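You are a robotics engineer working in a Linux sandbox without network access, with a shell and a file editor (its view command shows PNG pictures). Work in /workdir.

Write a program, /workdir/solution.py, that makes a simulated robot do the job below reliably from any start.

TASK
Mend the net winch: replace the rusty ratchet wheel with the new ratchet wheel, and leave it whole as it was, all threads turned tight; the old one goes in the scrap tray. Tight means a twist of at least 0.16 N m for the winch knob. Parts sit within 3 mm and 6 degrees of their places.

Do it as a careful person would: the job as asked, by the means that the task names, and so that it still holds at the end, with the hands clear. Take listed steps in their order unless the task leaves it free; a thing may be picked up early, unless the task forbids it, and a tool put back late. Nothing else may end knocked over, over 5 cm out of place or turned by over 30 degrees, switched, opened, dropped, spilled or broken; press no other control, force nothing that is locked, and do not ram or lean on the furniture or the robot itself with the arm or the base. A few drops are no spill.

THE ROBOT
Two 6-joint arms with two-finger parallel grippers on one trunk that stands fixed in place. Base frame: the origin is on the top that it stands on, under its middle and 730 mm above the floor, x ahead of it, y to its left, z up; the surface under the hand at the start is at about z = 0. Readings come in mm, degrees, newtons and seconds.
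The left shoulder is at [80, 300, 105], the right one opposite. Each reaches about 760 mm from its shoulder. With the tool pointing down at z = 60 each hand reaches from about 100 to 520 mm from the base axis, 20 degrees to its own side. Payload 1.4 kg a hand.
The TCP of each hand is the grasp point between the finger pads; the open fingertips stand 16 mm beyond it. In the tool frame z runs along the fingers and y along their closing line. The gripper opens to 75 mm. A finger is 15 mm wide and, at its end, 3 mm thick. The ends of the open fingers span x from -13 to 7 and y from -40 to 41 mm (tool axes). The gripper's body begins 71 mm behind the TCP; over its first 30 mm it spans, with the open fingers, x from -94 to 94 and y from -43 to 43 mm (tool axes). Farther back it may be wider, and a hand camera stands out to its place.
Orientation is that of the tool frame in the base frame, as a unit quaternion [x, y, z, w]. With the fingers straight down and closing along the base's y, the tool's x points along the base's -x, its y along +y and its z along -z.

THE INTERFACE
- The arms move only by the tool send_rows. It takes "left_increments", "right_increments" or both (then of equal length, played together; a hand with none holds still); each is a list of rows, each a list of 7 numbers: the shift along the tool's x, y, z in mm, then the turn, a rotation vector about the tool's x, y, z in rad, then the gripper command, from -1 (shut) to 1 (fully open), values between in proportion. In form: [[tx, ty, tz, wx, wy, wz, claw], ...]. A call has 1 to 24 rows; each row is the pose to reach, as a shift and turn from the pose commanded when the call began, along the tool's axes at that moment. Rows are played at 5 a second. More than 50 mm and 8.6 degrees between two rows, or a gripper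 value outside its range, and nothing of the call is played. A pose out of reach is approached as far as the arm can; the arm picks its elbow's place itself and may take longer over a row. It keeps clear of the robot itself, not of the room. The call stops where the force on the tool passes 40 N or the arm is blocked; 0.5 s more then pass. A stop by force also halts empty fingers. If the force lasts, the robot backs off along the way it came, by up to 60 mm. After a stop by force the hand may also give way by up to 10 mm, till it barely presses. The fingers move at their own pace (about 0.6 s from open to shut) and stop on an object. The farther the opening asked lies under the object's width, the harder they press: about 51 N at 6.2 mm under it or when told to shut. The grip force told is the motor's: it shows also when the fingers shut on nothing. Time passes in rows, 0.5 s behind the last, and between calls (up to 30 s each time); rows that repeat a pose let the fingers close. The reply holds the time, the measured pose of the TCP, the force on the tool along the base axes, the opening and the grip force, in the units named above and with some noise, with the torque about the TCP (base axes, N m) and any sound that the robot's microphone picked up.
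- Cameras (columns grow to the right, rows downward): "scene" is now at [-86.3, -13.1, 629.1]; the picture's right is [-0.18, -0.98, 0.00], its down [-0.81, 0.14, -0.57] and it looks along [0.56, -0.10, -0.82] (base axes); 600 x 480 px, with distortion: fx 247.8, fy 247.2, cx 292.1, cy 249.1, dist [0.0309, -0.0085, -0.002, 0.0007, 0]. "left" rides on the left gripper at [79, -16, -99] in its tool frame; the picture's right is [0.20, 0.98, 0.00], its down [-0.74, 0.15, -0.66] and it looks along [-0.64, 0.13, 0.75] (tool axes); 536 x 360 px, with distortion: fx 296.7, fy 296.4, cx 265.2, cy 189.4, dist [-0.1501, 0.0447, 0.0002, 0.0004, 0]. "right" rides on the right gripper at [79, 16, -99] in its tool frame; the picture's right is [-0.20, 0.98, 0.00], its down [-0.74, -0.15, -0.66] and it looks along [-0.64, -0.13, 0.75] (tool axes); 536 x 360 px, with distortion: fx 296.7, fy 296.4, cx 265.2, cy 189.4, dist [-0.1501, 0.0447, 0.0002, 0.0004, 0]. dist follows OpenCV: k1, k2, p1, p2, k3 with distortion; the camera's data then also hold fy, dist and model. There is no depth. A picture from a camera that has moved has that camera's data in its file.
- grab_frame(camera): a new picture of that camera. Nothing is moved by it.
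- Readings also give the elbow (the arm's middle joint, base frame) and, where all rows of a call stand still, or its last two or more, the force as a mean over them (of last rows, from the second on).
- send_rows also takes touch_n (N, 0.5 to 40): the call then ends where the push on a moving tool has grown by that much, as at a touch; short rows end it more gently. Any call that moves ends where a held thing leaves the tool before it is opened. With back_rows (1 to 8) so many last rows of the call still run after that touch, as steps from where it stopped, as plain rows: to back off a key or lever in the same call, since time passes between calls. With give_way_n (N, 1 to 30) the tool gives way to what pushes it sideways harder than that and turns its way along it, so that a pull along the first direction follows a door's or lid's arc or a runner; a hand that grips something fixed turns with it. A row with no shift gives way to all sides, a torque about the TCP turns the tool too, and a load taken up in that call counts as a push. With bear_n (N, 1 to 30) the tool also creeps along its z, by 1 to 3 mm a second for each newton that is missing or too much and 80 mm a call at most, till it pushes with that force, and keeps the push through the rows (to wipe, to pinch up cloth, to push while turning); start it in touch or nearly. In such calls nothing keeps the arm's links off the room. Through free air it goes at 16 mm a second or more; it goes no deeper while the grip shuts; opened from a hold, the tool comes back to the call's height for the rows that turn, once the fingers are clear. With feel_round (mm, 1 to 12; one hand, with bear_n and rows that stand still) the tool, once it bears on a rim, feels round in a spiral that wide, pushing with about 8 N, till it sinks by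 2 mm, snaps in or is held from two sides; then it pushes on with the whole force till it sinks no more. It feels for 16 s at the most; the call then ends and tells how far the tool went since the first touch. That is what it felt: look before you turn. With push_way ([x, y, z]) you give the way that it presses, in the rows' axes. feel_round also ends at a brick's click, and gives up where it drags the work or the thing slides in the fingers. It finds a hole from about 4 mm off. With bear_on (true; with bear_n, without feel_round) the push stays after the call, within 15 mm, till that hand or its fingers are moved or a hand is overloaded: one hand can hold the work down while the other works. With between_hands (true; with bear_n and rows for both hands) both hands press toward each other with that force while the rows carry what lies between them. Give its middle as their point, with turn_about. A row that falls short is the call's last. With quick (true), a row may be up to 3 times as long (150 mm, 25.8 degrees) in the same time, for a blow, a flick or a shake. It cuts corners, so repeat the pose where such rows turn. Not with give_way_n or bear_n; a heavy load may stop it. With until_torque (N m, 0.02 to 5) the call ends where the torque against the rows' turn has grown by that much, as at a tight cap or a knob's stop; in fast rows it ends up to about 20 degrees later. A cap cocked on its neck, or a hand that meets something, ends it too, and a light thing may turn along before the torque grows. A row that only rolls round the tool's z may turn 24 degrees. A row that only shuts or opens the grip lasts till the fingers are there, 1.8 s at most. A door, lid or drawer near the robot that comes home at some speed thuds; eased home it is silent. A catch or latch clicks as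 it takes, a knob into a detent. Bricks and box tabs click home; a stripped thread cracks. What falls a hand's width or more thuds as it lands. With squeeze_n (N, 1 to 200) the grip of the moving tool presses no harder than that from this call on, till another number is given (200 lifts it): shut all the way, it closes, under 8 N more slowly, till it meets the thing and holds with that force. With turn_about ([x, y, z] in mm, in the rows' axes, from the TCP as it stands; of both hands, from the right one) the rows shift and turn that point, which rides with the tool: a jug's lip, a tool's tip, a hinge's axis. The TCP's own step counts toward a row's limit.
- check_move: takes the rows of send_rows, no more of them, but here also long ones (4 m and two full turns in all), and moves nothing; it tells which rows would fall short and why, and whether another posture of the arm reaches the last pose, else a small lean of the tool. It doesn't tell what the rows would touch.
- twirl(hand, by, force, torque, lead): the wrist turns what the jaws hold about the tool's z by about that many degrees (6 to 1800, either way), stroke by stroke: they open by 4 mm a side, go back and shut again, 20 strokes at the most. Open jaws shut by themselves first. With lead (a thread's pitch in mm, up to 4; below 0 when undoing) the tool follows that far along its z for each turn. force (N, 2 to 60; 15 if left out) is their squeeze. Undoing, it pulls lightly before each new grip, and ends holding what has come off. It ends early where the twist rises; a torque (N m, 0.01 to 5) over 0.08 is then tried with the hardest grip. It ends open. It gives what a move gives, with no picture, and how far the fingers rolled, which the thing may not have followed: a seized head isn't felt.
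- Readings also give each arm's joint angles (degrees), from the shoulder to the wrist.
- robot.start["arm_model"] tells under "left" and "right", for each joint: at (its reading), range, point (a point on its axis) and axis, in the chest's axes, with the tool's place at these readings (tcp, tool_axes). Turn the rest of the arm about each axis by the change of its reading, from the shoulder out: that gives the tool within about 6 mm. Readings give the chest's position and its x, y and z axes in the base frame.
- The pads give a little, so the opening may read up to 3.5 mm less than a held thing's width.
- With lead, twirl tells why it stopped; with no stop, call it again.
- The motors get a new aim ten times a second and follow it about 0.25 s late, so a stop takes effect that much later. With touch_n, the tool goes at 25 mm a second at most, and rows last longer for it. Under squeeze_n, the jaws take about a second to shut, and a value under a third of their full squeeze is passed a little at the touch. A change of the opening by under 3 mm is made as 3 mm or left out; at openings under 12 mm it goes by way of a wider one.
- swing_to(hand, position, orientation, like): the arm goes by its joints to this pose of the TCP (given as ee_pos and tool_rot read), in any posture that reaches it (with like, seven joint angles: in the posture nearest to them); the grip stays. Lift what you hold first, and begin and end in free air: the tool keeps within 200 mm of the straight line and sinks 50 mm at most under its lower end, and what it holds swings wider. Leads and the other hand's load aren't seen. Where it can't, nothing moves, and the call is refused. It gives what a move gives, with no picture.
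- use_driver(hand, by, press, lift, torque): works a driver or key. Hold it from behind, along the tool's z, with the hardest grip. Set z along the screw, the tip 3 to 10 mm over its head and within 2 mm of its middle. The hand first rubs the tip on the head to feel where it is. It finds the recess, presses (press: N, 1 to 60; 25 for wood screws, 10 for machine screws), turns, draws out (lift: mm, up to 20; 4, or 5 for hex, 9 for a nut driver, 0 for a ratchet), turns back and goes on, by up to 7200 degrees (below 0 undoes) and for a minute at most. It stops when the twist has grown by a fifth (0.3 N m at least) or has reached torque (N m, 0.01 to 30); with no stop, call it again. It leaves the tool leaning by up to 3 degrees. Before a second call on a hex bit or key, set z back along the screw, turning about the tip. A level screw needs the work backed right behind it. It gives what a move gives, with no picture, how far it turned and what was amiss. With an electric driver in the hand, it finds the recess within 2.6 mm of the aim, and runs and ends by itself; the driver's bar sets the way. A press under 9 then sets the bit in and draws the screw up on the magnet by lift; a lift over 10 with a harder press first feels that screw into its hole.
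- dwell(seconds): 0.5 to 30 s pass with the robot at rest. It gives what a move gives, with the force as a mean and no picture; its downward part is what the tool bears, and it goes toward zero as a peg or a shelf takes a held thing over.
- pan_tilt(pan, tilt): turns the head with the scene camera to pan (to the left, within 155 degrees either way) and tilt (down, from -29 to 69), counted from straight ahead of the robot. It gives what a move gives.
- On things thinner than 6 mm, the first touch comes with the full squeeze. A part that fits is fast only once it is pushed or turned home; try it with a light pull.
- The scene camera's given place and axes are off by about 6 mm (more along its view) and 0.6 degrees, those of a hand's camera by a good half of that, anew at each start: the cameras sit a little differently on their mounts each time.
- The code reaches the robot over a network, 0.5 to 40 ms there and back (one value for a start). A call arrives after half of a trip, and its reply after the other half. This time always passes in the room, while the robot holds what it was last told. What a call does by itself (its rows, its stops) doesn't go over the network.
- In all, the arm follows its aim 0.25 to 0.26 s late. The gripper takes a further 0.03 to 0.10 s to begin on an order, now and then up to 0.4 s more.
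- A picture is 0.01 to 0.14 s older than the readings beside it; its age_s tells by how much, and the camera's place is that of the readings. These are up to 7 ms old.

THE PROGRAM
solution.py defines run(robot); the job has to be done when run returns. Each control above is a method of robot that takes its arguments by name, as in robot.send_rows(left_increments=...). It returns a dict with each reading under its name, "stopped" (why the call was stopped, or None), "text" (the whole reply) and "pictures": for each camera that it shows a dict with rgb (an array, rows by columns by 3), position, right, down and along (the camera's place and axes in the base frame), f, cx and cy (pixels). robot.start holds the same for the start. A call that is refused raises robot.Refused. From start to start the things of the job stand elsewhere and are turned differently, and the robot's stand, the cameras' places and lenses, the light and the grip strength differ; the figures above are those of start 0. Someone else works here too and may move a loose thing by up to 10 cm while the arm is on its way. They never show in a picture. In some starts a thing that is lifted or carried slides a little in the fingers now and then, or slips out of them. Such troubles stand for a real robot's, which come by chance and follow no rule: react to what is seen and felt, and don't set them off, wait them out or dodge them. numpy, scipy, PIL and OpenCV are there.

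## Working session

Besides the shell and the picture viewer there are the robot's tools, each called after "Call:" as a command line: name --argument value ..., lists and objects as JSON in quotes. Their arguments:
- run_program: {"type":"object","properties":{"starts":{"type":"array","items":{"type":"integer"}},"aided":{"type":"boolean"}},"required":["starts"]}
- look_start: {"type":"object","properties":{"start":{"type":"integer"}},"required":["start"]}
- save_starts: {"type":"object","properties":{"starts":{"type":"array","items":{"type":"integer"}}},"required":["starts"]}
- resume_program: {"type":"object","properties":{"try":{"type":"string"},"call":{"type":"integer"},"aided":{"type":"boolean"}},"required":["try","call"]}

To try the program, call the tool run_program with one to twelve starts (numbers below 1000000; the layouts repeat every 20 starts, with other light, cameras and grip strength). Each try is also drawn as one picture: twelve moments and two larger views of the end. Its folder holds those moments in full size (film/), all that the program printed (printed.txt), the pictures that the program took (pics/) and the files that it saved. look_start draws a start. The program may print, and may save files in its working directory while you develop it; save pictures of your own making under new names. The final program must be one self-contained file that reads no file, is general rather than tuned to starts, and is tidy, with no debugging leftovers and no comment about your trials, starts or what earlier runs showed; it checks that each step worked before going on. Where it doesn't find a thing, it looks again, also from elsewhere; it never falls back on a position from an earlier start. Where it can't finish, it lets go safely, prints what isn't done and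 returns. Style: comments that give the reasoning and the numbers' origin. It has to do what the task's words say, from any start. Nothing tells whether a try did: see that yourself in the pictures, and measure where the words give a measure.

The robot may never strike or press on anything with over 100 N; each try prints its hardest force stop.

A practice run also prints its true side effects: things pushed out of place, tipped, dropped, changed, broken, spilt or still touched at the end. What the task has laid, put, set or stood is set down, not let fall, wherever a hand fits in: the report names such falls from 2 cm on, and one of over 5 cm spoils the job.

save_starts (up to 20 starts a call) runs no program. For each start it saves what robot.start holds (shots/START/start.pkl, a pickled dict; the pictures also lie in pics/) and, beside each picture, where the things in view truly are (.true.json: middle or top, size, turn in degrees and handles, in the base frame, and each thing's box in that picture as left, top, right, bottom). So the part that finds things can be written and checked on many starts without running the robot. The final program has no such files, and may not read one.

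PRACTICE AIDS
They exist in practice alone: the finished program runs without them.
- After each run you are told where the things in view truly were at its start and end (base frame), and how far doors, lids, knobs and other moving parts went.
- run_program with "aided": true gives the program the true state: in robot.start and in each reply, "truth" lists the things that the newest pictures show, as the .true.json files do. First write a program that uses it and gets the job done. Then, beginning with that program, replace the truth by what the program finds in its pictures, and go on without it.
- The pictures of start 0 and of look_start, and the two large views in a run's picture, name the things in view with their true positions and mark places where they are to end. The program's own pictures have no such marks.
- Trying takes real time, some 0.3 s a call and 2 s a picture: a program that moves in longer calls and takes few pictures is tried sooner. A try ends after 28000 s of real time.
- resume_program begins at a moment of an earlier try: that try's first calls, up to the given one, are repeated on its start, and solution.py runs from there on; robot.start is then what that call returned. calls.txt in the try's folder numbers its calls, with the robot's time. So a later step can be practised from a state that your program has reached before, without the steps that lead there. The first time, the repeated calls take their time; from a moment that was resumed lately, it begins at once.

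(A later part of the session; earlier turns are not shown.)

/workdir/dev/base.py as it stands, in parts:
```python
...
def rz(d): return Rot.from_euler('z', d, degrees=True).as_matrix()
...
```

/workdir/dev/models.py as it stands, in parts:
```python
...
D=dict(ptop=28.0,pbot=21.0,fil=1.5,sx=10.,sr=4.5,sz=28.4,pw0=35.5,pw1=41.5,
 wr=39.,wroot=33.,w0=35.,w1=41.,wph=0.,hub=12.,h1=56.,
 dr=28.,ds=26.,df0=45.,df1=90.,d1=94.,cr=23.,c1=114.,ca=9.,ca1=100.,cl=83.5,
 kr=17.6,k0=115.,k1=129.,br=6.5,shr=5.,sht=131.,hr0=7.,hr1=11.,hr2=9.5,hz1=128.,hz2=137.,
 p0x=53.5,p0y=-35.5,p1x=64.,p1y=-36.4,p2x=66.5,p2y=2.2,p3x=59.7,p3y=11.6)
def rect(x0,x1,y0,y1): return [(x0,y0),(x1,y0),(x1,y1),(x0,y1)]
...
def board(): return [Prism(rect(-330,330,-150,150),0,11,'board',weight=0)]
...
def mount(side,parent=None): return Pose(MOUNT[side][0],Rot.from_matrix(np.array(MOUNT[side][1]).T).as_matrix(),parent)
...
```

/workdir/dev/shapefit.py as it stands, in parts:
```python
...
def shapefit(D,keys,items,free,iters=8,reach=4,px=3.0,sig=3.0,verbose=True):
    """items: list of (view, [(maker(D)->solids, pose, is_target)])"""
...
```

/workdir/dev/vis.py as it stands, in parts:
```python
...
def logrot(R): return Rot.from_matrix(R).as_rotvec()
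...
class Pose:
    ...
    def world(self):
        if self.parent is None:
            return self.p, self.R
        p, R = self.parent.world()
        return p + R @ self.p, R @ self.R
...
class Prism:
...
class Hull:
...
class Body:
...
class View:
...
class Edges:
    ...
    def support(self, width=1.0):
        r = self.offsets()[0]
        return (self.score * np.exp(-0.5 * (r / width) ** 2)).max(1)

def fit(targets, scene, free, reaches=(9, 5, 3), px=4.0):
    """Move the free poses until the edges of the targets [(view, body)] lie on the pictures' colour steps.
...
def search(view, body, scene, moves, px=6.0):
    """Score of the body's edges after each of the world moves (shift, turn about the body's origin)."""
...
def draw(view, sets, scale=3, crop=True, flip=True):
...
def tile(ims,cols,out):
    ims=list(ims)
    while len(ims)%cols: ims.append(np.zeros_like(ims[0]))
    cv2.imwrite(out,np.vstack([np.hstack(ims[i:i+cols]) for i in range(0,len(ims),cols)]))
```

View /workdir/pics/m.png

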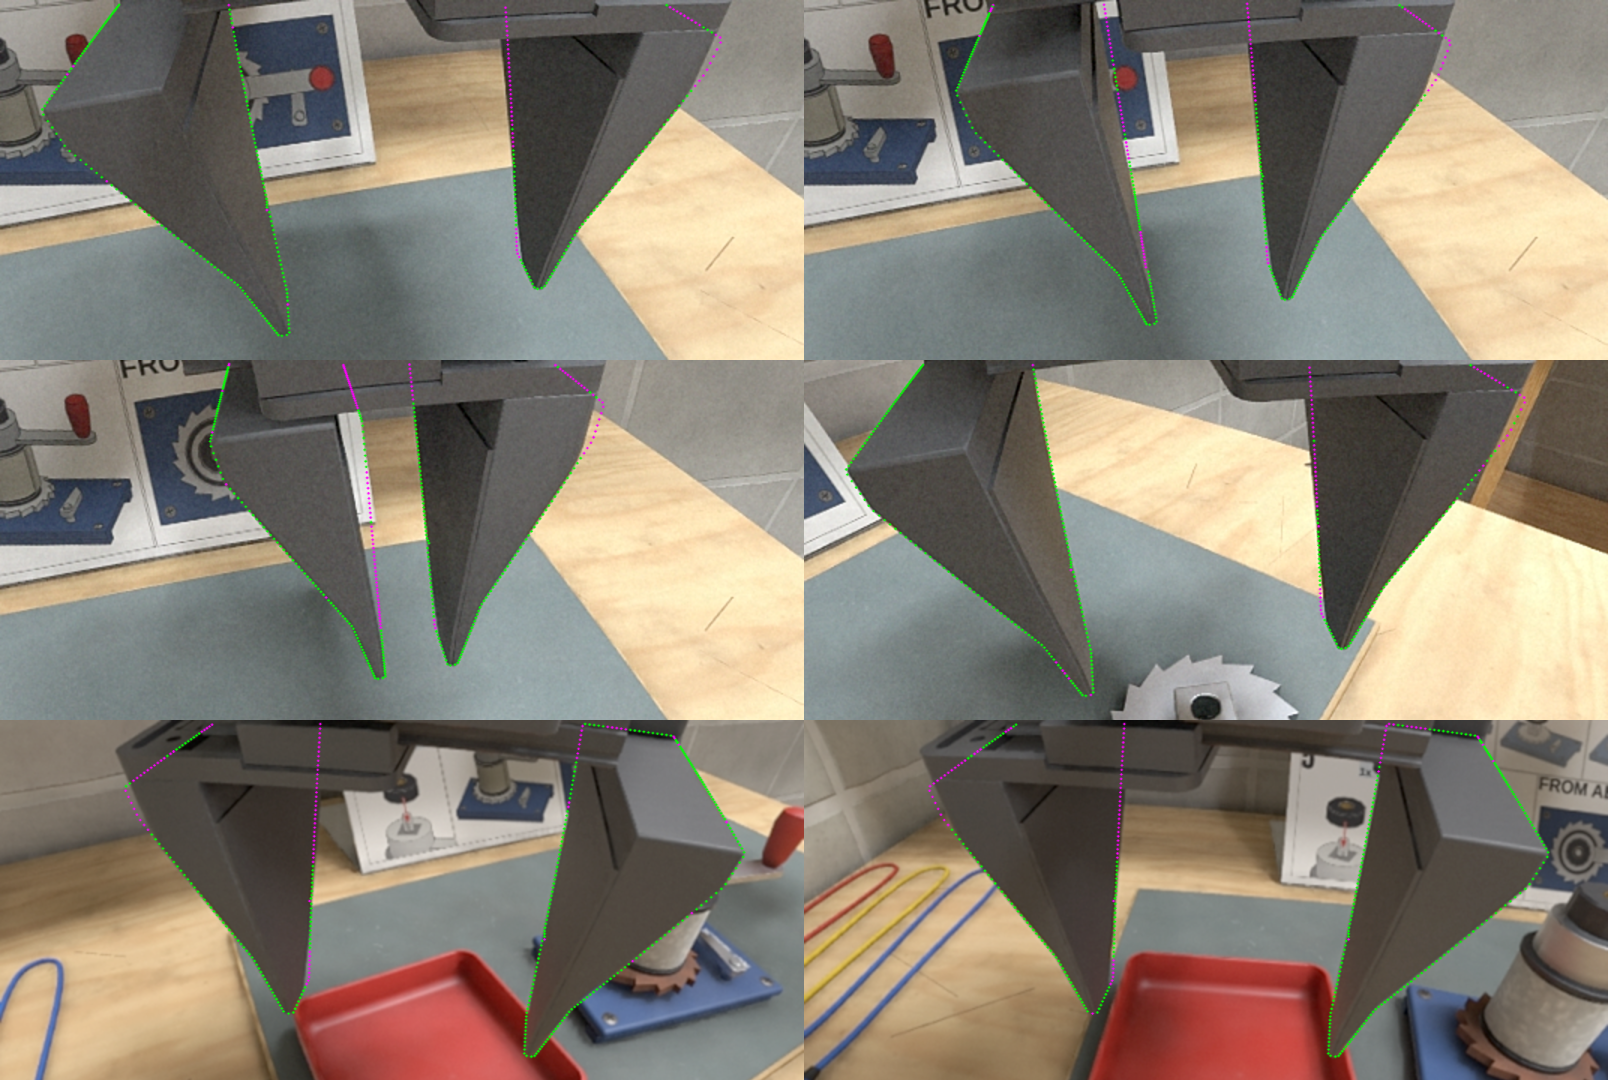

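```bash
cd /workdir; cat >> dev/models.py <<'EOF'
FK=dict(xn=7.,zt=16.,xt=-8.,t0=2.9,zk=-9.,t1=7.1,zu=-52.,t2=25.,zb=-60.,xb=-53.,g=0.5,y0=0.,xn2=7.,t3=25.5)
for f in 'ab': D.update({f+k:v for k,v in FK.items()})
def fingers(D,opening,side):
    out=[]
    for f,sg in (('a',1),('b',-1)):
        if side=='left': sg=-sg
        d=lambda k: D[f+k]
        def ring(z,t):
            k=(d('zt')-z)/(d('zt')-d('zb')); xf=d('xt')+k*(d('xb')-d('xt')); xn=d('xn')+k*(d('xn2')-d('xn'))
            return [(x,sg*(opening/2+y),z) for x in (xn,xf) for y in (d('y0')+d('g')*k,t)]
        out+=[Hull(ring(d('zt'),d('t0'))+ring(d('zk'),d('t1')),'finger'),Hull(ring(d('zk'),d('t1'))+ring(d('zu'),d('t2'))+ring(d('zb'),d('t3')),'finger')]
    return out
def palm(D): return [Prism(rect(-50,12,-95,95),-85,-61,'finger',weight=0)]
EOF
cat > dev/t4.py <<'EOF'
import pickle,sys,time; sys.path.insert(0,'dev')
from models import *; from shapefit import *
np.set_printoptions(suppress=True,linewidth=200,precision=2)
log=pickle.load(open('runs/005_start0/log.pkl','rb'))
g=[l for l in log if l[0]=='grab']
tool=Pose(); cams={(s,i):mount(s,tool) for s in ('left','right') for i in range(20)}
items=[]
def add(pic,cam,op,side): items.append((View(pic,cam),[(lambda D:fingers(D,op,side),tool,True),(palm,tool,False)]))
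for i in (0,1,2,3,8,9,11,12,13):
    l=g[i]; add(l[5]['pictures'][l[1]],cams[l[1],0],l[5]['state'][l[1]+'_opening'],l[1])
for i in range(20):
    st=pickle.load(open(f'shots/{i}/start.pkl','rb'))
    for s in ('left','right'):
        add(st['pictures'][s],cams[s,i],75.,s)
        v,sp=items[-1]; scene=[Body(m(D),tool) for m,_,_ in sp]; cam=v.pose
        ax=np.arange(-12,12.1,1.0); mv=np.array(np.meshgrid(ax,ax,ax*1.4)).reshape(3,-1).T@cam.R.T
        sc=search(v,scene[0],scene,mv,px=10); cam.p=cam.p-mv[sc.argmax()]
        fit([(v,scene[0])],scene,{cam:(5,0.3)},reaches=(6,4,3))
keys=[f+k for f in 'ab' for k in FK if f+k not in ('azt','axn')]
sets=shapefit(D,keys,items,{c:(8,0.35) for c in cams.values()},iters=14,reach=4,px=5)
o=[]
for s,c in cams.items():
    o.append(np.r_[c.p-mount(s[0]).p,(c.p-mount(s[0]).p)@c.R,np.degrees(logrot(c.R@mount(s[0]).R.T))])
    print(s,o[-1],[round(e.support().mean(),2) for e in sets if e.view.pose is c][-1])
o=np.array(o); print(o[:20].mean(0),o[20:].mean(0),o.std(0))
tile([cv2.resize(draw(items[i][0],sets,2,crop=False)[:480],None,fx=.75,fy=.75,interpolation=cv2.INTER_AREA) for i in (0,3,5,8,20,31)],2,'pics/m.png')
pickle.dump(D,open('dev/Df.pkl','wb'))
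EOF
time python3 dev/t4.py
```

```text
support 0.5229046538656853
axt=-6.63(0.57), at0=2.70(0.79), azk=-9.02(0.47), at1=7.01(0.78), azu=-52.78(0.70), at2=25.57(0.82), azb=-63.16(2.77), axb=-46.75(1.95), ag=-0.57(0.28), ay0=-0.25(0.78), axn2=6.35(0.73), at3=25.67(0.89), bxn=6.77(0.62), bzt=16.36(0.93), bxt=-5.20(0.72), bt0=3.47(0.84), bzk=-6.18(0.77), bt1=7.06(0.81), bzu=-47.29(0.83), bt2=24.32(0.93), bzb=-61.41(2.74), bxb=-50.10(2.18), bg=-4.31(0.86), by0=0.28(0.82), bxn2=5.80(0.86), bt3=24.66(1.04)
('left', 0) [ 3.69  0.86 -1.07  1.59 -1.89 -3.06  0.03  0.02 -0.1 ] 0.52
('left', 1) [ 3.97 -0.31 -0.85  0.5  -2.42 -3.23 -0.04  0.07  0.02] 0.49
('left', 2) [-3.41  1.71  0.66  0.99  2.34  2.92 -0.07 -0.09  0.07] 0.56
('left', 3) [ 4.19 -2.49  3.61 -1.59 -5.85 -0.31 -0.14 -0.05 -0.11] 0.51
('left', 4) [ 5.17  2.35  2.67  3.36 -5.2  -0.99  0.09 -0.03 -0.13] 0.55
('left', 5) [ 4.24  2.38  5.23  3.16 -6.22  1.52 -0.2  -0.13  0.12] 0.53
('left', 6) [ 2.25  2.18 -1.78  2.6  -0.14 -2.49 -0.18 -0.42  0.02] 0.55
('left', 7) [ 5.82  1.59 -4.98  2.74 -0.76 -7.29  0.11 -0.17 -0.19] 0.55
('left', 8) [ 1.54  0.95  2.97  1.24 -2.94  1.37 -0.12 -0.15  0.06] 0.54
('left', 9) [ 2.59  0.87  3.48  1.38 -4.07  1.08  0.01 -0.04  0.  ] 0.53
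('left', 10) [-1.46 -4.    1.28 -4.21 -0.4   1.38  0.16 -0.22 -0.16] 0.52
('left', 11) [-0.24 -0.26  0.86 -0.3  -0.43  0.76 -0.13 -0.23 -0.04] 0.54
('left', 12) [-1.45 -0.65  6.66 -0.94 -3.42  5.86 -0.11 -0.18  0.06] 0.51
('left', 13) [-3.29  4.57  3.5   3.8   0.82  5.37 -0.33  0.19  0.19] 0.53
('left', 14) [-1.4  -0.8   3.27 -1.06 -1.25  3.26 -0.07 -0.35 -0.04] 0.53
('left', 15) [-1.22  1.44  8.34  1.16 -4.37  7.26 -0.07 -0.14  0.07] 0.51
('left', 16) [ 1.73  0.08 -1.67  0.43 -0.17 -2.36 -0.35 -0.03  0.17] 0.54
('left', 17) [ 3.74  3.68  2.16  4.34 -3.64 -0.29 -0.25 -0.07  0.17] 0.54
('left', 18) [ 2.6   1.62  1.78  2.11 -2.85 -0.12 -0.29 -0.25  0.11] 0.56
('left', 19) [-0.67  1.12  1.86  0.97 -0.56  1.98  0.11 -0.27 -0.12] 0.54
('right', 0) [-1.33  1.55  6.94  1.72 -3.83  5.89 -0.58 -0.15  0.13] 0.53
('right', 1) [ 0.16  0.42  2.12  0.37 -1.58  1.44 -0.25 -0.28  0.17] 0.53
('right', 2) [ 1.04  2.28  6.31  2.02 -5.25  3.8   0.04  0.08 -0.03] 0.53
('right', 3) [ 3.38  0.82 -2.1   0.11 -1.25 -3.87 -0.09 -0.01  0.17] 0.53
('right', 4) [ 0.68  3.18  4.05  2.96 -3.66  2.2  -0.16  0.03  0.1 ] 0.53
('right', 5) [ 1.1   3.55  1.64  3.26 -2.41  0.04  0.31 -0.12 -0.1 ] 0.51
('right', 6) [-6.38 -1.55  3.83 -0.23  2.45  7.19  0.23  0.15 -0.17] 0.54
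('right', 7) [ 0.13  2.36  1.58  2.3  -1.48  0.78  0.56  0.   -0.25] 0.53
('right', 8) [-0.91  0.98  8.39  1.13 -4.99  6.79 -0.1  -0.06  0.12] 0.52
('right', 9) [ 0.91  3.31  5.04  3.05 -4.49  2.77 -0.05 -0.12 -0.03] 0.51
('right', 10) [-1.93 -3.95  2.99 -3.47  0.06  4.02  0.2   0.17 -0.19] 0.51
('right', 11) [ 1.88  3.59 -2.32  3.14 -0.43 -3.43 -0.29 -0.26  0.2 ] 0.53
('right', 12) [-0.23  2.1  -2.69  2.11  1.62 -2.15 -0.01 -0.23  0.04] 0.54
('right', 13) [ 3.77 -0.67 -6.24 -1.44  1.43 -7.04  0.31 -0.16 -0.17] 0.55
('right', 14) [-2.59  2.86  3.49  3.32 -0.83  3.92  0.06 -0.33 -0.09] 0.52
('right', 15) [ 7.74  1.87 -1.55  0.29 -4.95 -6.41  0.48 -0.16 -0.26] 0.54
('right', 16) [-0.02 -2.38  2.5  -2.34 -1.24  2.21 -0.33 -0.    0.12] 0.52
('right', 17) [-2.45  1.09  5.18  1.57 -1.77  5.33  0.16 -0.13 -0.11] 0.55
('right', 18) [-1.37 -1.19 -1.51 -0.88  2.19 -0.09 -0.01 -0.37  0.01] 0.55
('right', 19) [ 1.65  0.45 -3.39  0.12  0.96 -3.68 -0.06 -0.35  0.06] 0.55
[ 1.42  0.84  1.9   1.11 -2.17  0.63 -0.09 -0.13  0.01] [ 0.26  1.03  1.71  0.96 -1.47  0.99  0.02 -0.12 -0.01] [2.84 1.98 3.44 1.96 2.36 3.77 0.23 0.15 0.13]
real	0m32.030s
user	0m58.536s
sys	0m1.245s
```

View /workdir/pics/m.png

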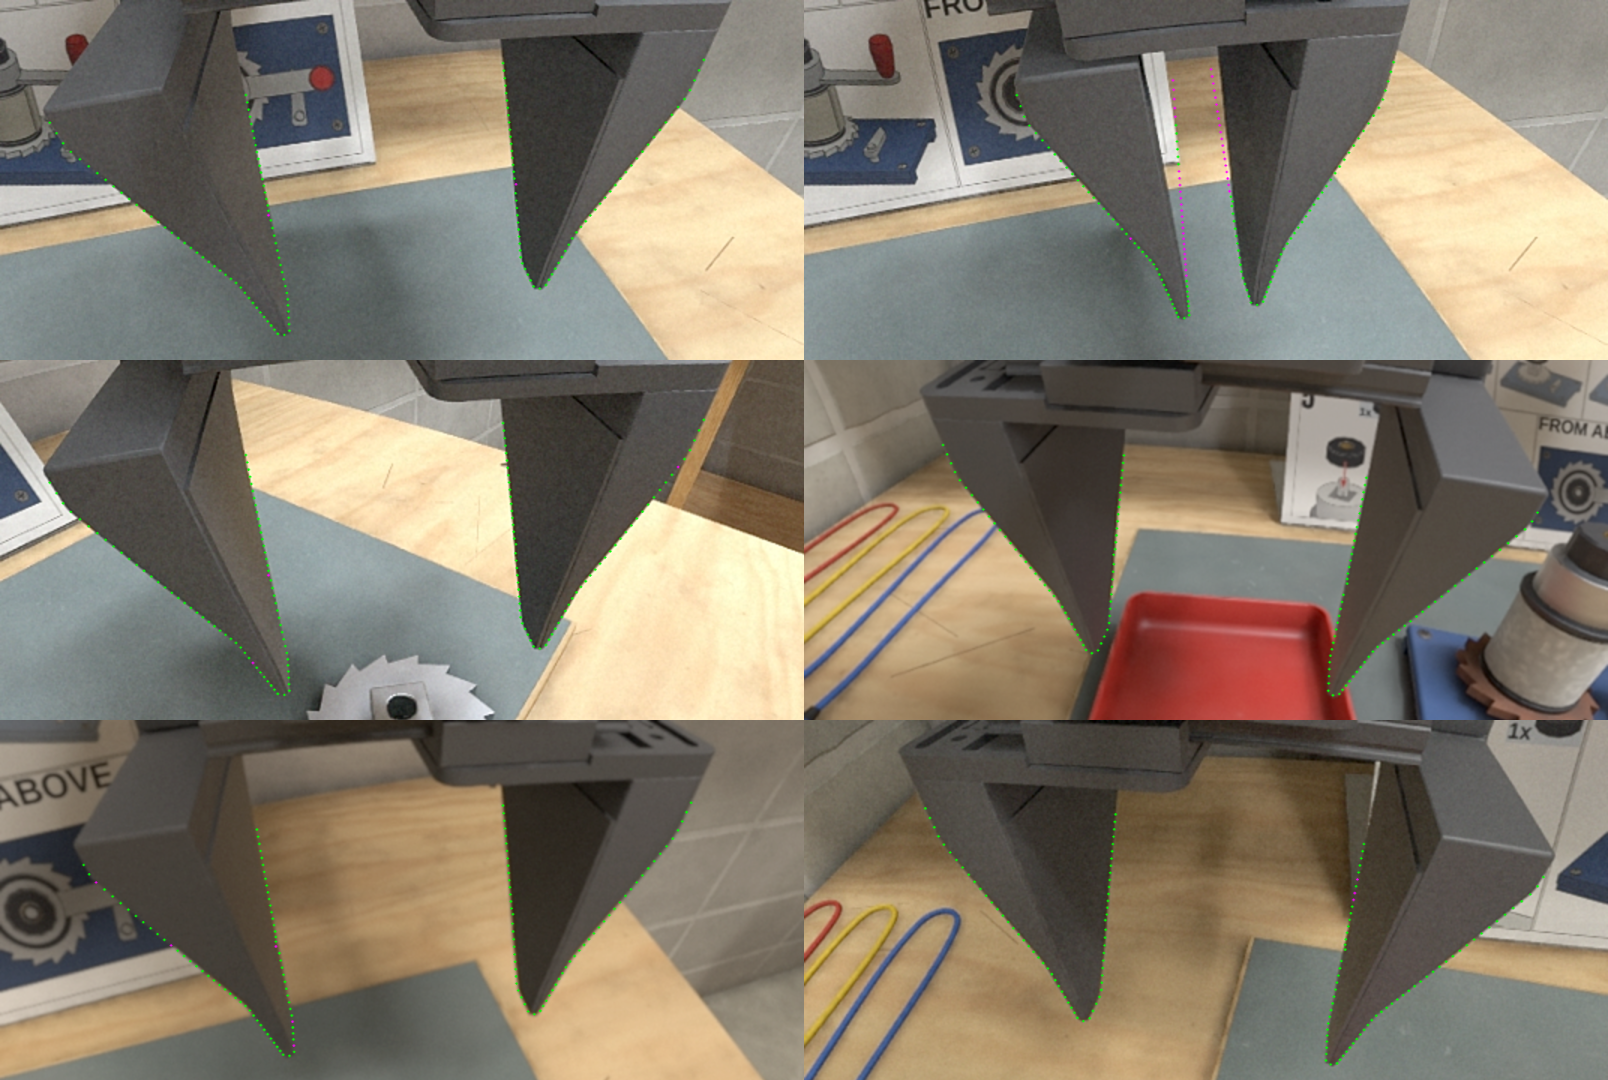

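```bash
cd /workdir; cat > dev/t4.py <<'EOF'
import pickle,sys,time; sys.path.insert(0,'dev')
from models import *; from shapefit import *
np.set_printoptions(suppress=True,linewidth=200,precision=2)
D.update(pickle.load(open('dev/Df.pkl','rb'))); D.update(ag=2.,bg=2.,axb=-58.,bxb=-62.,axt=-6.5,bxt=-6.5,azb=-61.,bzb=-61.,ay0=0.,by0=0.)
log=pickle.load(open('runs/005_start0/log.pkl','rb'))
g=[l for l in log if l[0]=='grab']
tool=Pose(); cams={(s,0):mount(s,tool) for s in ('left','right')}
cams['left',0].p+=[3.7,.9,-1.1]; cams['right',0].p+=[-1.3,1.55,6.9]
items=[]
def add(pic,cam,op,side): items.append((View(pic,cam),[(lambda D:fingers(D,op,side),tool,True),(palm,tool,False)]))
for i in (0,1,2,3,3,9,11,13,19):
    l=g[i]; add(l[5]['pictures'][l[1]],cams[l[1],0],l[5]['state'][l[1]+'_opening'],l[1])
keys=[f+k for f in 'ab' for k in FK if f+k not in ('azt','axn','azb','bzb')]
sets=shapefit(D,keys,items,{c:(8,0.35) for c in cams.values()},iters=24,reach=7,px=3,sig=6)
for s,c in cams.items(): print(s,c.p-mount(s[0]).p,np.degrees(logrot(c.R@mount(s[0]).R.T)))
print([round(e.support().mean(),2) for e in sets])
tile([cv2.resize(draw(items[i][0],sets,2,crop=False)[:480],None,fx=.75,fy=.75,interpolation=cv2.INTER_AREA) for i in (2,3,5,7)],2,'pics/m.png')
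pickle.dump(D,open('dev/Df2.pkl','wb'))
EOF
time python3 dev/t4.py
cat > dev/t5.py <<'EOF'
import pickle,sys,time; sys.path.insert(0,'dev')
from models import *; from shapefit import *
np.set_printoptions(suppress=True,linewidth=200,precision=2)
D.update(pickle.load(open('dev/Df2.pkl','rb'))); D['wdir']=-1
g=[l for l in pickle.load(open('runs/004_start0/log.pkl','rb')) if l[0]=='grab']
vs=pickle.load(open('dev/views4.pkl','rb'))
W=Pose([290,-46,0],rz(-100)); B=Pose([337,-120,0],rz(-89))
off={'left':[3.7,.9,-1.1],'right':[-1.3,1.55,6.9]}
items=[];free={}
for i,(l,(p,R)) in enumerate(zip(g,vs)):
    if i in (9,22,11,12,24,25): continue
    cam=Pose(p,R); m=mount(l[1]); m.p+=off[l[1]]; tool=Pose(-m.p@m.R,m.R.T,cam); free[cam]=(20,5)
    items.append((View(l[5]['pictures'][l[1]],cam),[(plate,W,True),(wheel,W,True),(drum,W,True),(crank,W,True),(knob,W,True),(lambda D:board(),B,False),(lambda D,s=l[1]:fingers(D,75,s)+palm(D),tool,False)]))
keys='ptop fil sx sr sz pw0 pw1 wr wroot w0 wph dr ds df0 df1 d1 cr c1 ca ca1 cl kr k0 k1 br hr0 hr1 hr2 hz1 hz2 p0x p0y p1x p1y p2x p2y p3x p3y'.split()
sets=shapefit(D,keys,items,free,iters=14,reach=4,px=4)
tile([draw(items[i][0],sets,2) for i in (1,3,5,6,10,14)],3,'pics/m2.png')
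pickle.dump(D,open('dev/Dw.pkl','wb'))
EOF
time python3 dev/t5.py
```

```text
support 0.479144978017732
axt=-5.04(1.14), at0=2.88(1.82), azk=-8.57(0.70), at1=6.98(1.82), azu=-52.29(0.92), at2=25.37(1.83), axb=-70.34(2.43), ag=4.63(0.39), ay0=-0.58(1.82), axn2=7.41(0.74), at3=25.82(1.85), bxn=5.91(0.68), bzt=16.84(0.96), bxt=-6.48(0.88), bt0=3.43(1.84), bzk=-5.67(0.88), bt1=6.99(1.82), bzu=-46.88(1.07), bt2=24.05(1.86), bxb=-69.24(2.40), bg=1.09(0.83), by0=0.07(1.82), bxn2=4.72(1.00), bt3=24.67(1.92)
('left', 0) [ 3.51  0.49 -0.17] [-0.29 -0.12  0.22]
('right', 0) [-1.54  1.44  7.82] [-0.33 -0.25 -0.39]
[np.float64(0.52), np.float64(0.52), np.float64(0.52), np.float64(0.53), np.float64(0.53), np.float64(0.52), np.float64(0.53), np.float64(0.54), np.float64(0.11)]
support 0.6081260414246515
ptop=26.42(0.88), fil=1.49(1.59), sx=9.95(0.14), sr=4.72(0.08), sz=27.32(0.20), pw0=40.63(0.36), pw1=40.80(0.26), wr=39.99(0.14), wroot=34.51(0.21), w0=35.21(0.23), wph=1.08(0.22), dr=27.47(0.09), ds=26.85(0.09), df0=47.05(0.16), df1=90.69(0.16), d1=95.41(0.14), cr=22.87(0.08), c1=115.25(0.15), ca=9.05(0.08), ca1=99.90(0.15), cl=83.52(0.24), kr=17.45(0.08), k0=116.42(0.18), k1=128.94(0.16), br=6.81(0.15), hr0=5.49(0.16), hr1=10.59(0.16), hr2=9.05(0.14), hz1=124.65(0.89), hz2=136.70(0.27), p0x=52.50(0.37), p0y=-35.43(0.53), p1x=65.48(0.36), p1y=-36.40(0.56), p2x=66.71(0.33), p2y=1.41(1.07), p3x=59.47(0.35), p3y=12.79(1.07)
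real	0m8.783s
user	0m8.634s
sys	0m0.179s

real	0m26.691s
user	0m52.480s
sys	0m0.182s
```

View /workdir/pics/m.png

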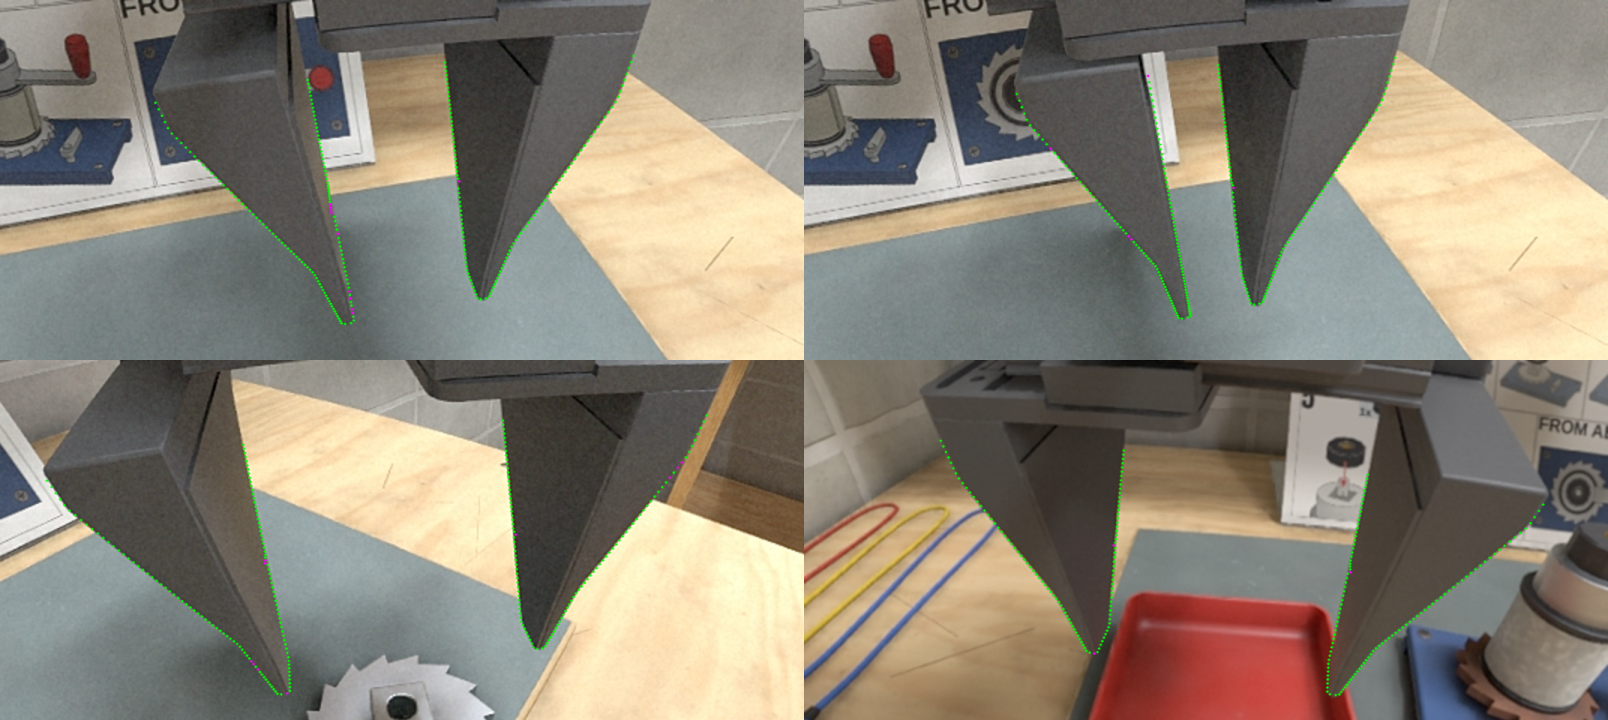

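View /workdir/pics/m2.png

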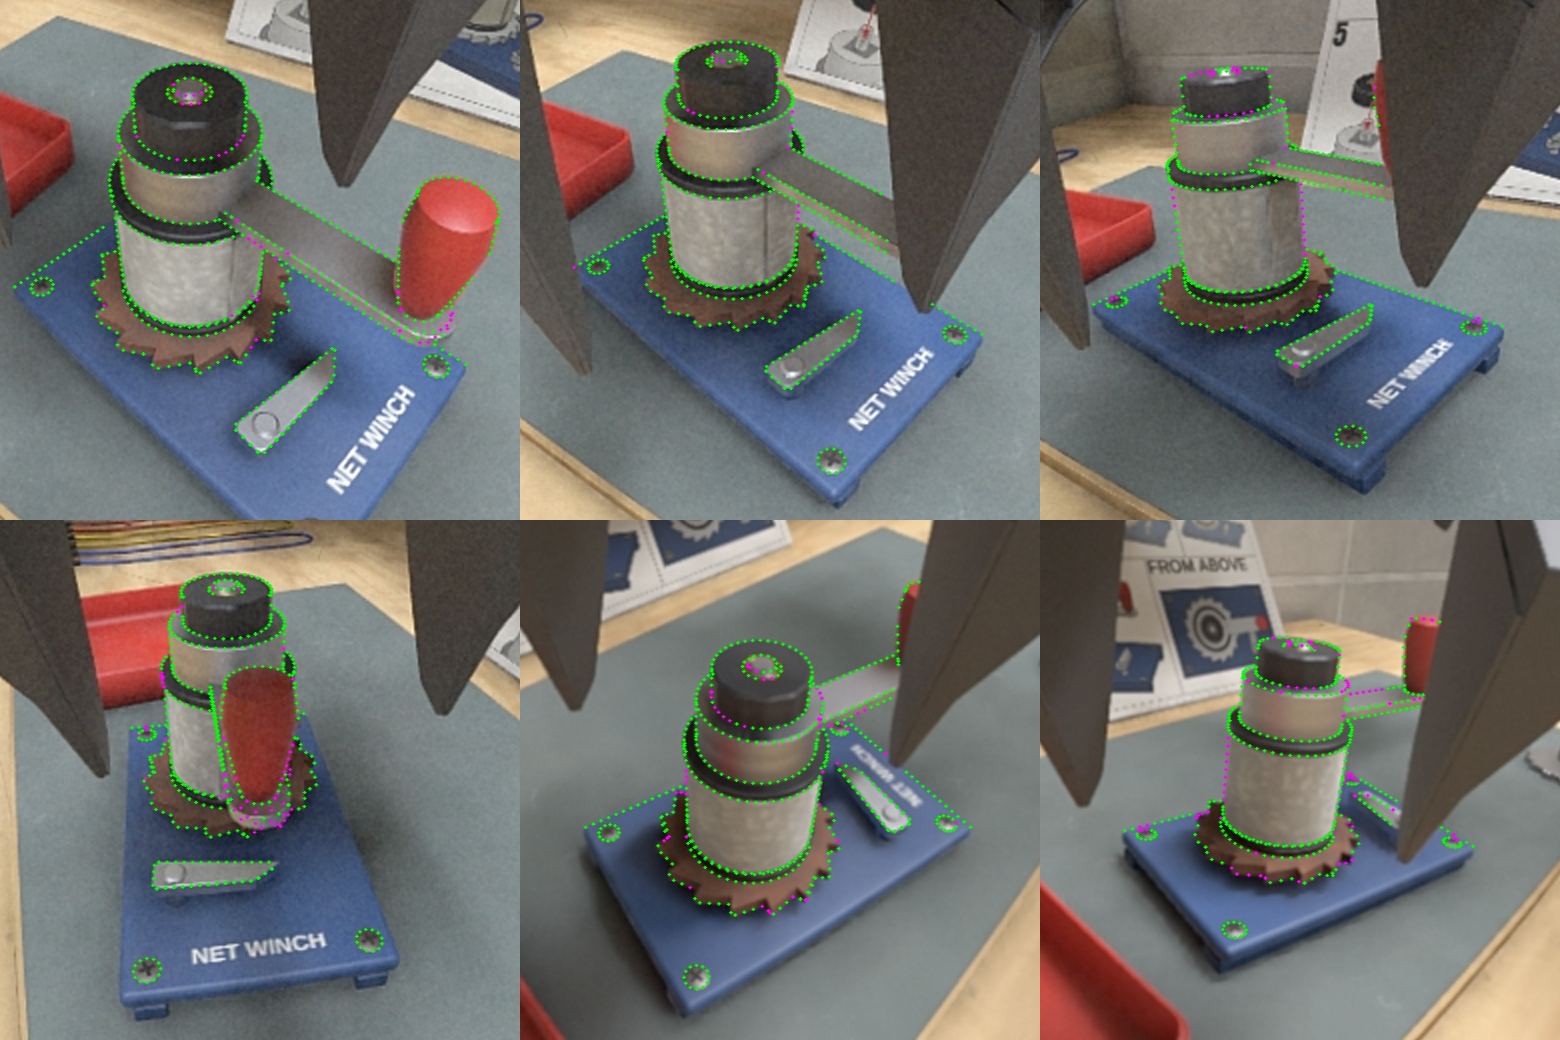

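```bash
cd /workdir; cat > dev/t6.py <<'EOF'
import pickle,sys,time; sys.path.insert(0,'dev')
from models import *; from shapefit import *; from kin import *
np.set_printoptions(suppress=True,linewidth=200,precision=2)
D.update(pickle.load(open('dev/Dw.pkl','rb')))
g=[l for l in pickle.load(open('runs/004_start0/log.pkl','rb')) if l[0]=='grab']
vs=pickle.load(open('dev/views4.pkl','rb')); st=pickle.load(open('shots/0/start.pkl','rb'))
W=Pose([290,-46,0],rz(-100)); B=Pose([337,-120,0],rz(-89))
off={'left':[3.5,.5,-.2],'right':[-1.5,1.45,7.8]}
for i,(l,(p,R)) in enumerate(zip(g,vs)):
    s=l[1]; cam=Pose(p,R); m=mount(s); m.p+=off[s]; tool=Pose(-m.p@m.R,m.R.T,cam)
    v=View(l[5]['pictures'][s],cam)
    scene=[Body(f(D),W) for f in (plate,wheel,drum,crank,knob)]+[Body(board(),B),Body(fingers(D,75,s)+palm(D),tool)]
    sets,C=fit([(v,b) for b in scene[:5]],scene,{cam:(20,5)},reaches=(5,3,3))
    tp,tR=tool.world(); K=Kin(st,s); S=l[5]['state']; rp=np.array(S[s+'_ee_pos']); rR=Rot.from_quat(S[s+'_tool_rot']).as_matrix()
    q=K.ik(rp,rR,np.array(S[s+'_joint angles'])[IDX]); qt=K.ik(tp,tR,q); qc=K.ik(l[2],l[3],q)
    print(i,s,'dp',tp-rp,'dR',np.degrees(logrot(tR@rR.T)),'q',q.round(0),'dq',qt-q,'cmd-q',qc-q)
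EOF
python3 dev/t6.py
```

```text
0 right dp [-8.44 17.47  6.87] dR [ 4.54 -3.87 -0.61] q [48.  1. 93. 74. 90.  0.] dq [ 3.59 -3.58  2.44 -4.76  1.1   4.05] cmd-q [ 0.13  0.81 -0.98  0.57 -0.35 -0.09]
1 right dp [-8.31 18.45  3.86] dR [ 4.52 -4.03 -0.52] q [48.  7. 91. 77. 91.  0.] dq [ 3.47 -3.64  2.88 -5.24  0.7   3.93] cmd-q [-0.02  0.46 -0.81  0.5  -0.54 -0.22]
2 right dp [-7.64 17.33  5.3 ] dR [ 4.46 -4.04 -0.8 ] q [ 47.  -8. 105.  73.  90.  -1.] dq [ 4.12 -3.63  2.   -4.34  1.2   4.77] cmd-q [ 0.62 -0.23  0.65 -0.91  0.03  0.63]
3 right dp [-6.81 18.29  1.41] dR [ 4.26 -4.11 -0.73] q [ 48.   0. 104.  76.  90.  -0.] dq [ 3.76 -3.35  2.22 -4.73  0.6   4.46] cmd-q [ 0.24  0.81 -1.37  0.78 -0.35  0.33]
4 right dp [-8.95 16.15 10.85] dR [ 4.76 -3.44 -0.4 ] q [ 47. -27. 124.  58.  90.  -0.] dq [ 5.29 -3.83  1.08 -3.04  2.26  5.23] cmd-q [ 0.42  0.06  0.64 -0.96  0.44  0.34]
5 right dp [-7.99 17.13  9.2 ] dR [ 4.76 -3.54 -0.32] q [ 48. -23. 128.  55.  90.  -0.] dq [ 4.89 -3.95  1.36 -3.26  1.72  4.93] cmd-q [ 0.09  0.36  0.26 -0.76 -0.06  0.21]
6 right dp [-5.06 12.81  7.35] dR [ 2.9  -4.34 -0.5 ] q [ 32.  -7. 105.  72.  79. -49.] dq [ 3.17 -4.23  2.41 -4.09  0.82  3.64] cmd-q [-0.18  0.65 -1.07  0.78 -0.39 -0.44]
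7 right dp [-12.51  21.57   6.91] dR [ 5.36 -2.81 -0.63] q [ 63.  -7. 105.  72. 101.  49.] dq [ 4.94 -2.03  0.72 -3.65  1.55  5.47] cmd-q [ 0.52  0.78 -1.22  1.    0.77  0.67]
8 right dp [-10.37  17.77   9.66] dR [ 4.6  -3.78 -0.18] q [48.  2. 93. 66. 91.  1.] dq [ 3.72 -3.68  2.63 -4.81  1.42  3.64] cmd-q [-0.42  0.91 -1.26 -0.62 -0.69 -0.66]
9 right dp [-12.55  17.29  12.97] dR [ 4.89 -4.4  -0.65] q [48. -1. 96. 56. 90.  0.] dq [ 4.31 -4.34  3.48 -5.62  2.85  4.05] cmd-q [-0.27 -0.67  0.43 -0.72 -0.09 -0.28]
10 right dp [-9.19 18.19  6.47] dR [ 4.26 -4.   -0.49] q [ 48.  -5. 102.  70.  90.  -0.] dq [ 4.37 -3.47  2.03 -4.32  1.59  4.6 ] cmd-q [-0.01 -0.71 -1.03 -0.92 -0.2   0.01]
11 right dp [-9.49 17.47  8.79] dR [ 4.75 -3.64 -0.63] q [ 47.  -7. 101.  69.  90.  -1.] dq [ 4.   -3.67  2.06 -4.35  1.29  4.45] cmd-q [0.43 0.83 0.68 0.66 0.32 0.51]
12 right dp [-9.36 18.12  6.39] dR [ 4.35 -3.97 -0.3 ] q [ 48.  -5. 102.  70.  90.   0.] dq [ 4.35 -3.53  2.12 -4.39  1.5   4.4 ] cmd-q [-0.31 -0.73 -0.94 -0.81 -0.48 -0.46]
13 left dp [-4.57 -2.59  1.26] dR [-0.48 -0.87  1.41] q [56. 17. 73. 77. 91.  1.] dq [ 1.04 -0.91  0.95 -0.87  1.    2.28] cmd-q [ 0.14  1.02 -1.03  0.64 -0.57 -0.62]
14 left dp [-4.16 -2.99  0.59] dR [-0.43 -1.09  1.39] q [56. 25. 68. 82. 91.  1.] dq [ 0.96 -0.93  1.12 -1.11  0.89  2.28] cmd-q [ 0.1   0.29 -0.64  0.25 -0.57 -0.51]
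15 left dp [-4.36 -2.39  0.62] dR [-0.43 -1.11  1.44] q [56.  8. 89. 73. 90.  0.] dq [ 1.19 -0.97  0.96 -0.92  1.14  2.47] cmd-q [ 0.22 -0.49  0.76 -0.59 -0.39 -0.38]
16 left dp [-3.2  -2.85 -0.21] dR [-0.62 -1.25  1.4 ] q [56. 17. 84. 79. 91.  0.] dq [ 0.87 -0.98  1.13 -1.31  0.72  2.26] cmd-q [ 0.02  0.27 -0.49  0.14 -0.61 -0.41]
17 left dp [-4.17 -1.48  1.85] dR [-0.46 -0.63  1.31] q [ 56. -10. 113.  52.  90.   0.] dq [ 1.3  -0.87  0.46 -0.28  1.33  2.26] cmd-q [ 0.13 -0.56  0.67 -0.84 -0.24 -0.45]
18 left dp [-3.47 -1.11  2.6 ] dR [-0.1  -0.56  1.18] q [ 56.  -6. 115.  51.  90.   1.] dq [ 1.09 -0.6  -0.    0.24  1.18  1.99] cmd-q [ 0.02  0.61  0.41 -0.72 -0.26 -0.58]
19 left dp [-5.27 -3.1  -0.23] dR [-0.69 -0.71  1.28] q [ 69.   8.  89.  72. 101.  46.] dq [ 1.32 -0.5   0.66 -0.58  0.91  2.52] cmd-q [-0.01  0.92 -1.05  0.72  0.42  0.49]
20 left dp [-4.22 -2.01  2.44] dR [-0.17 -0.91  1.21] q [ 44.   8.  89.  72.  80. -46.] dq [ 1.08 -1.12  0.8  -0.82  0.96  2.17] cmd-q [-0.18  0.85 -1.1   0.77 -0.57 -0.58]
21 left dp [-4.41 -1.73  1.76] dR [-0.52 -0.7   1.23] q [56. 19. 71. 70. 89. -1.] dq [ 0.9  -1.05  1.14 -0.93  1.01  1.89] cmd-q [ 0.43  0.64 -0.53 -0.27  0.99  1.02]
22 left dp [-4.35 -1.21  1.8 ] dR [-0.31 -0.42  0.99] q [56. 15. 78. 58. 90. -0.] dq [ 0.85 -0.75  0.69 -0.43  1.05  1.53] cmd-q [ 0.36 -0.91  0.35 -0.52  0.45  0.33]
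23 left dp [-5.48 -3.06  0.34] dR [-0.44 -0.91  1.09] q [57. 11. 85. 71. 91.  1.] dq [ 1.32 -0.9   1.03 -0.96  1.06  2.23] cmd-q [-0.26 -1.01 -0.57 -0.89 -0.54 -0.51]
24 left dp [-4.22 -2.29  1.38] dR [-0.56 -0.68  1.35] q [56. 10. 84. 69. 89. -0.] dq [ 0.99 -0.86  0.79 -0.77  0.94  2.15] cmd-q [0.15 0.58 0.51 0.85 0.54 0.44]
25 left dp [-5.52 -2.96  0.69] dR [-0.44 -1.01  1.19] q [57. 11. 86. 71. 91.  1.] dq [ 1.37 -0.96  1.03 -0.94  1.19  2.34] cmd-q [-0.22 -0.51 -0.85 -0.6  -0.57 -0.57]
```

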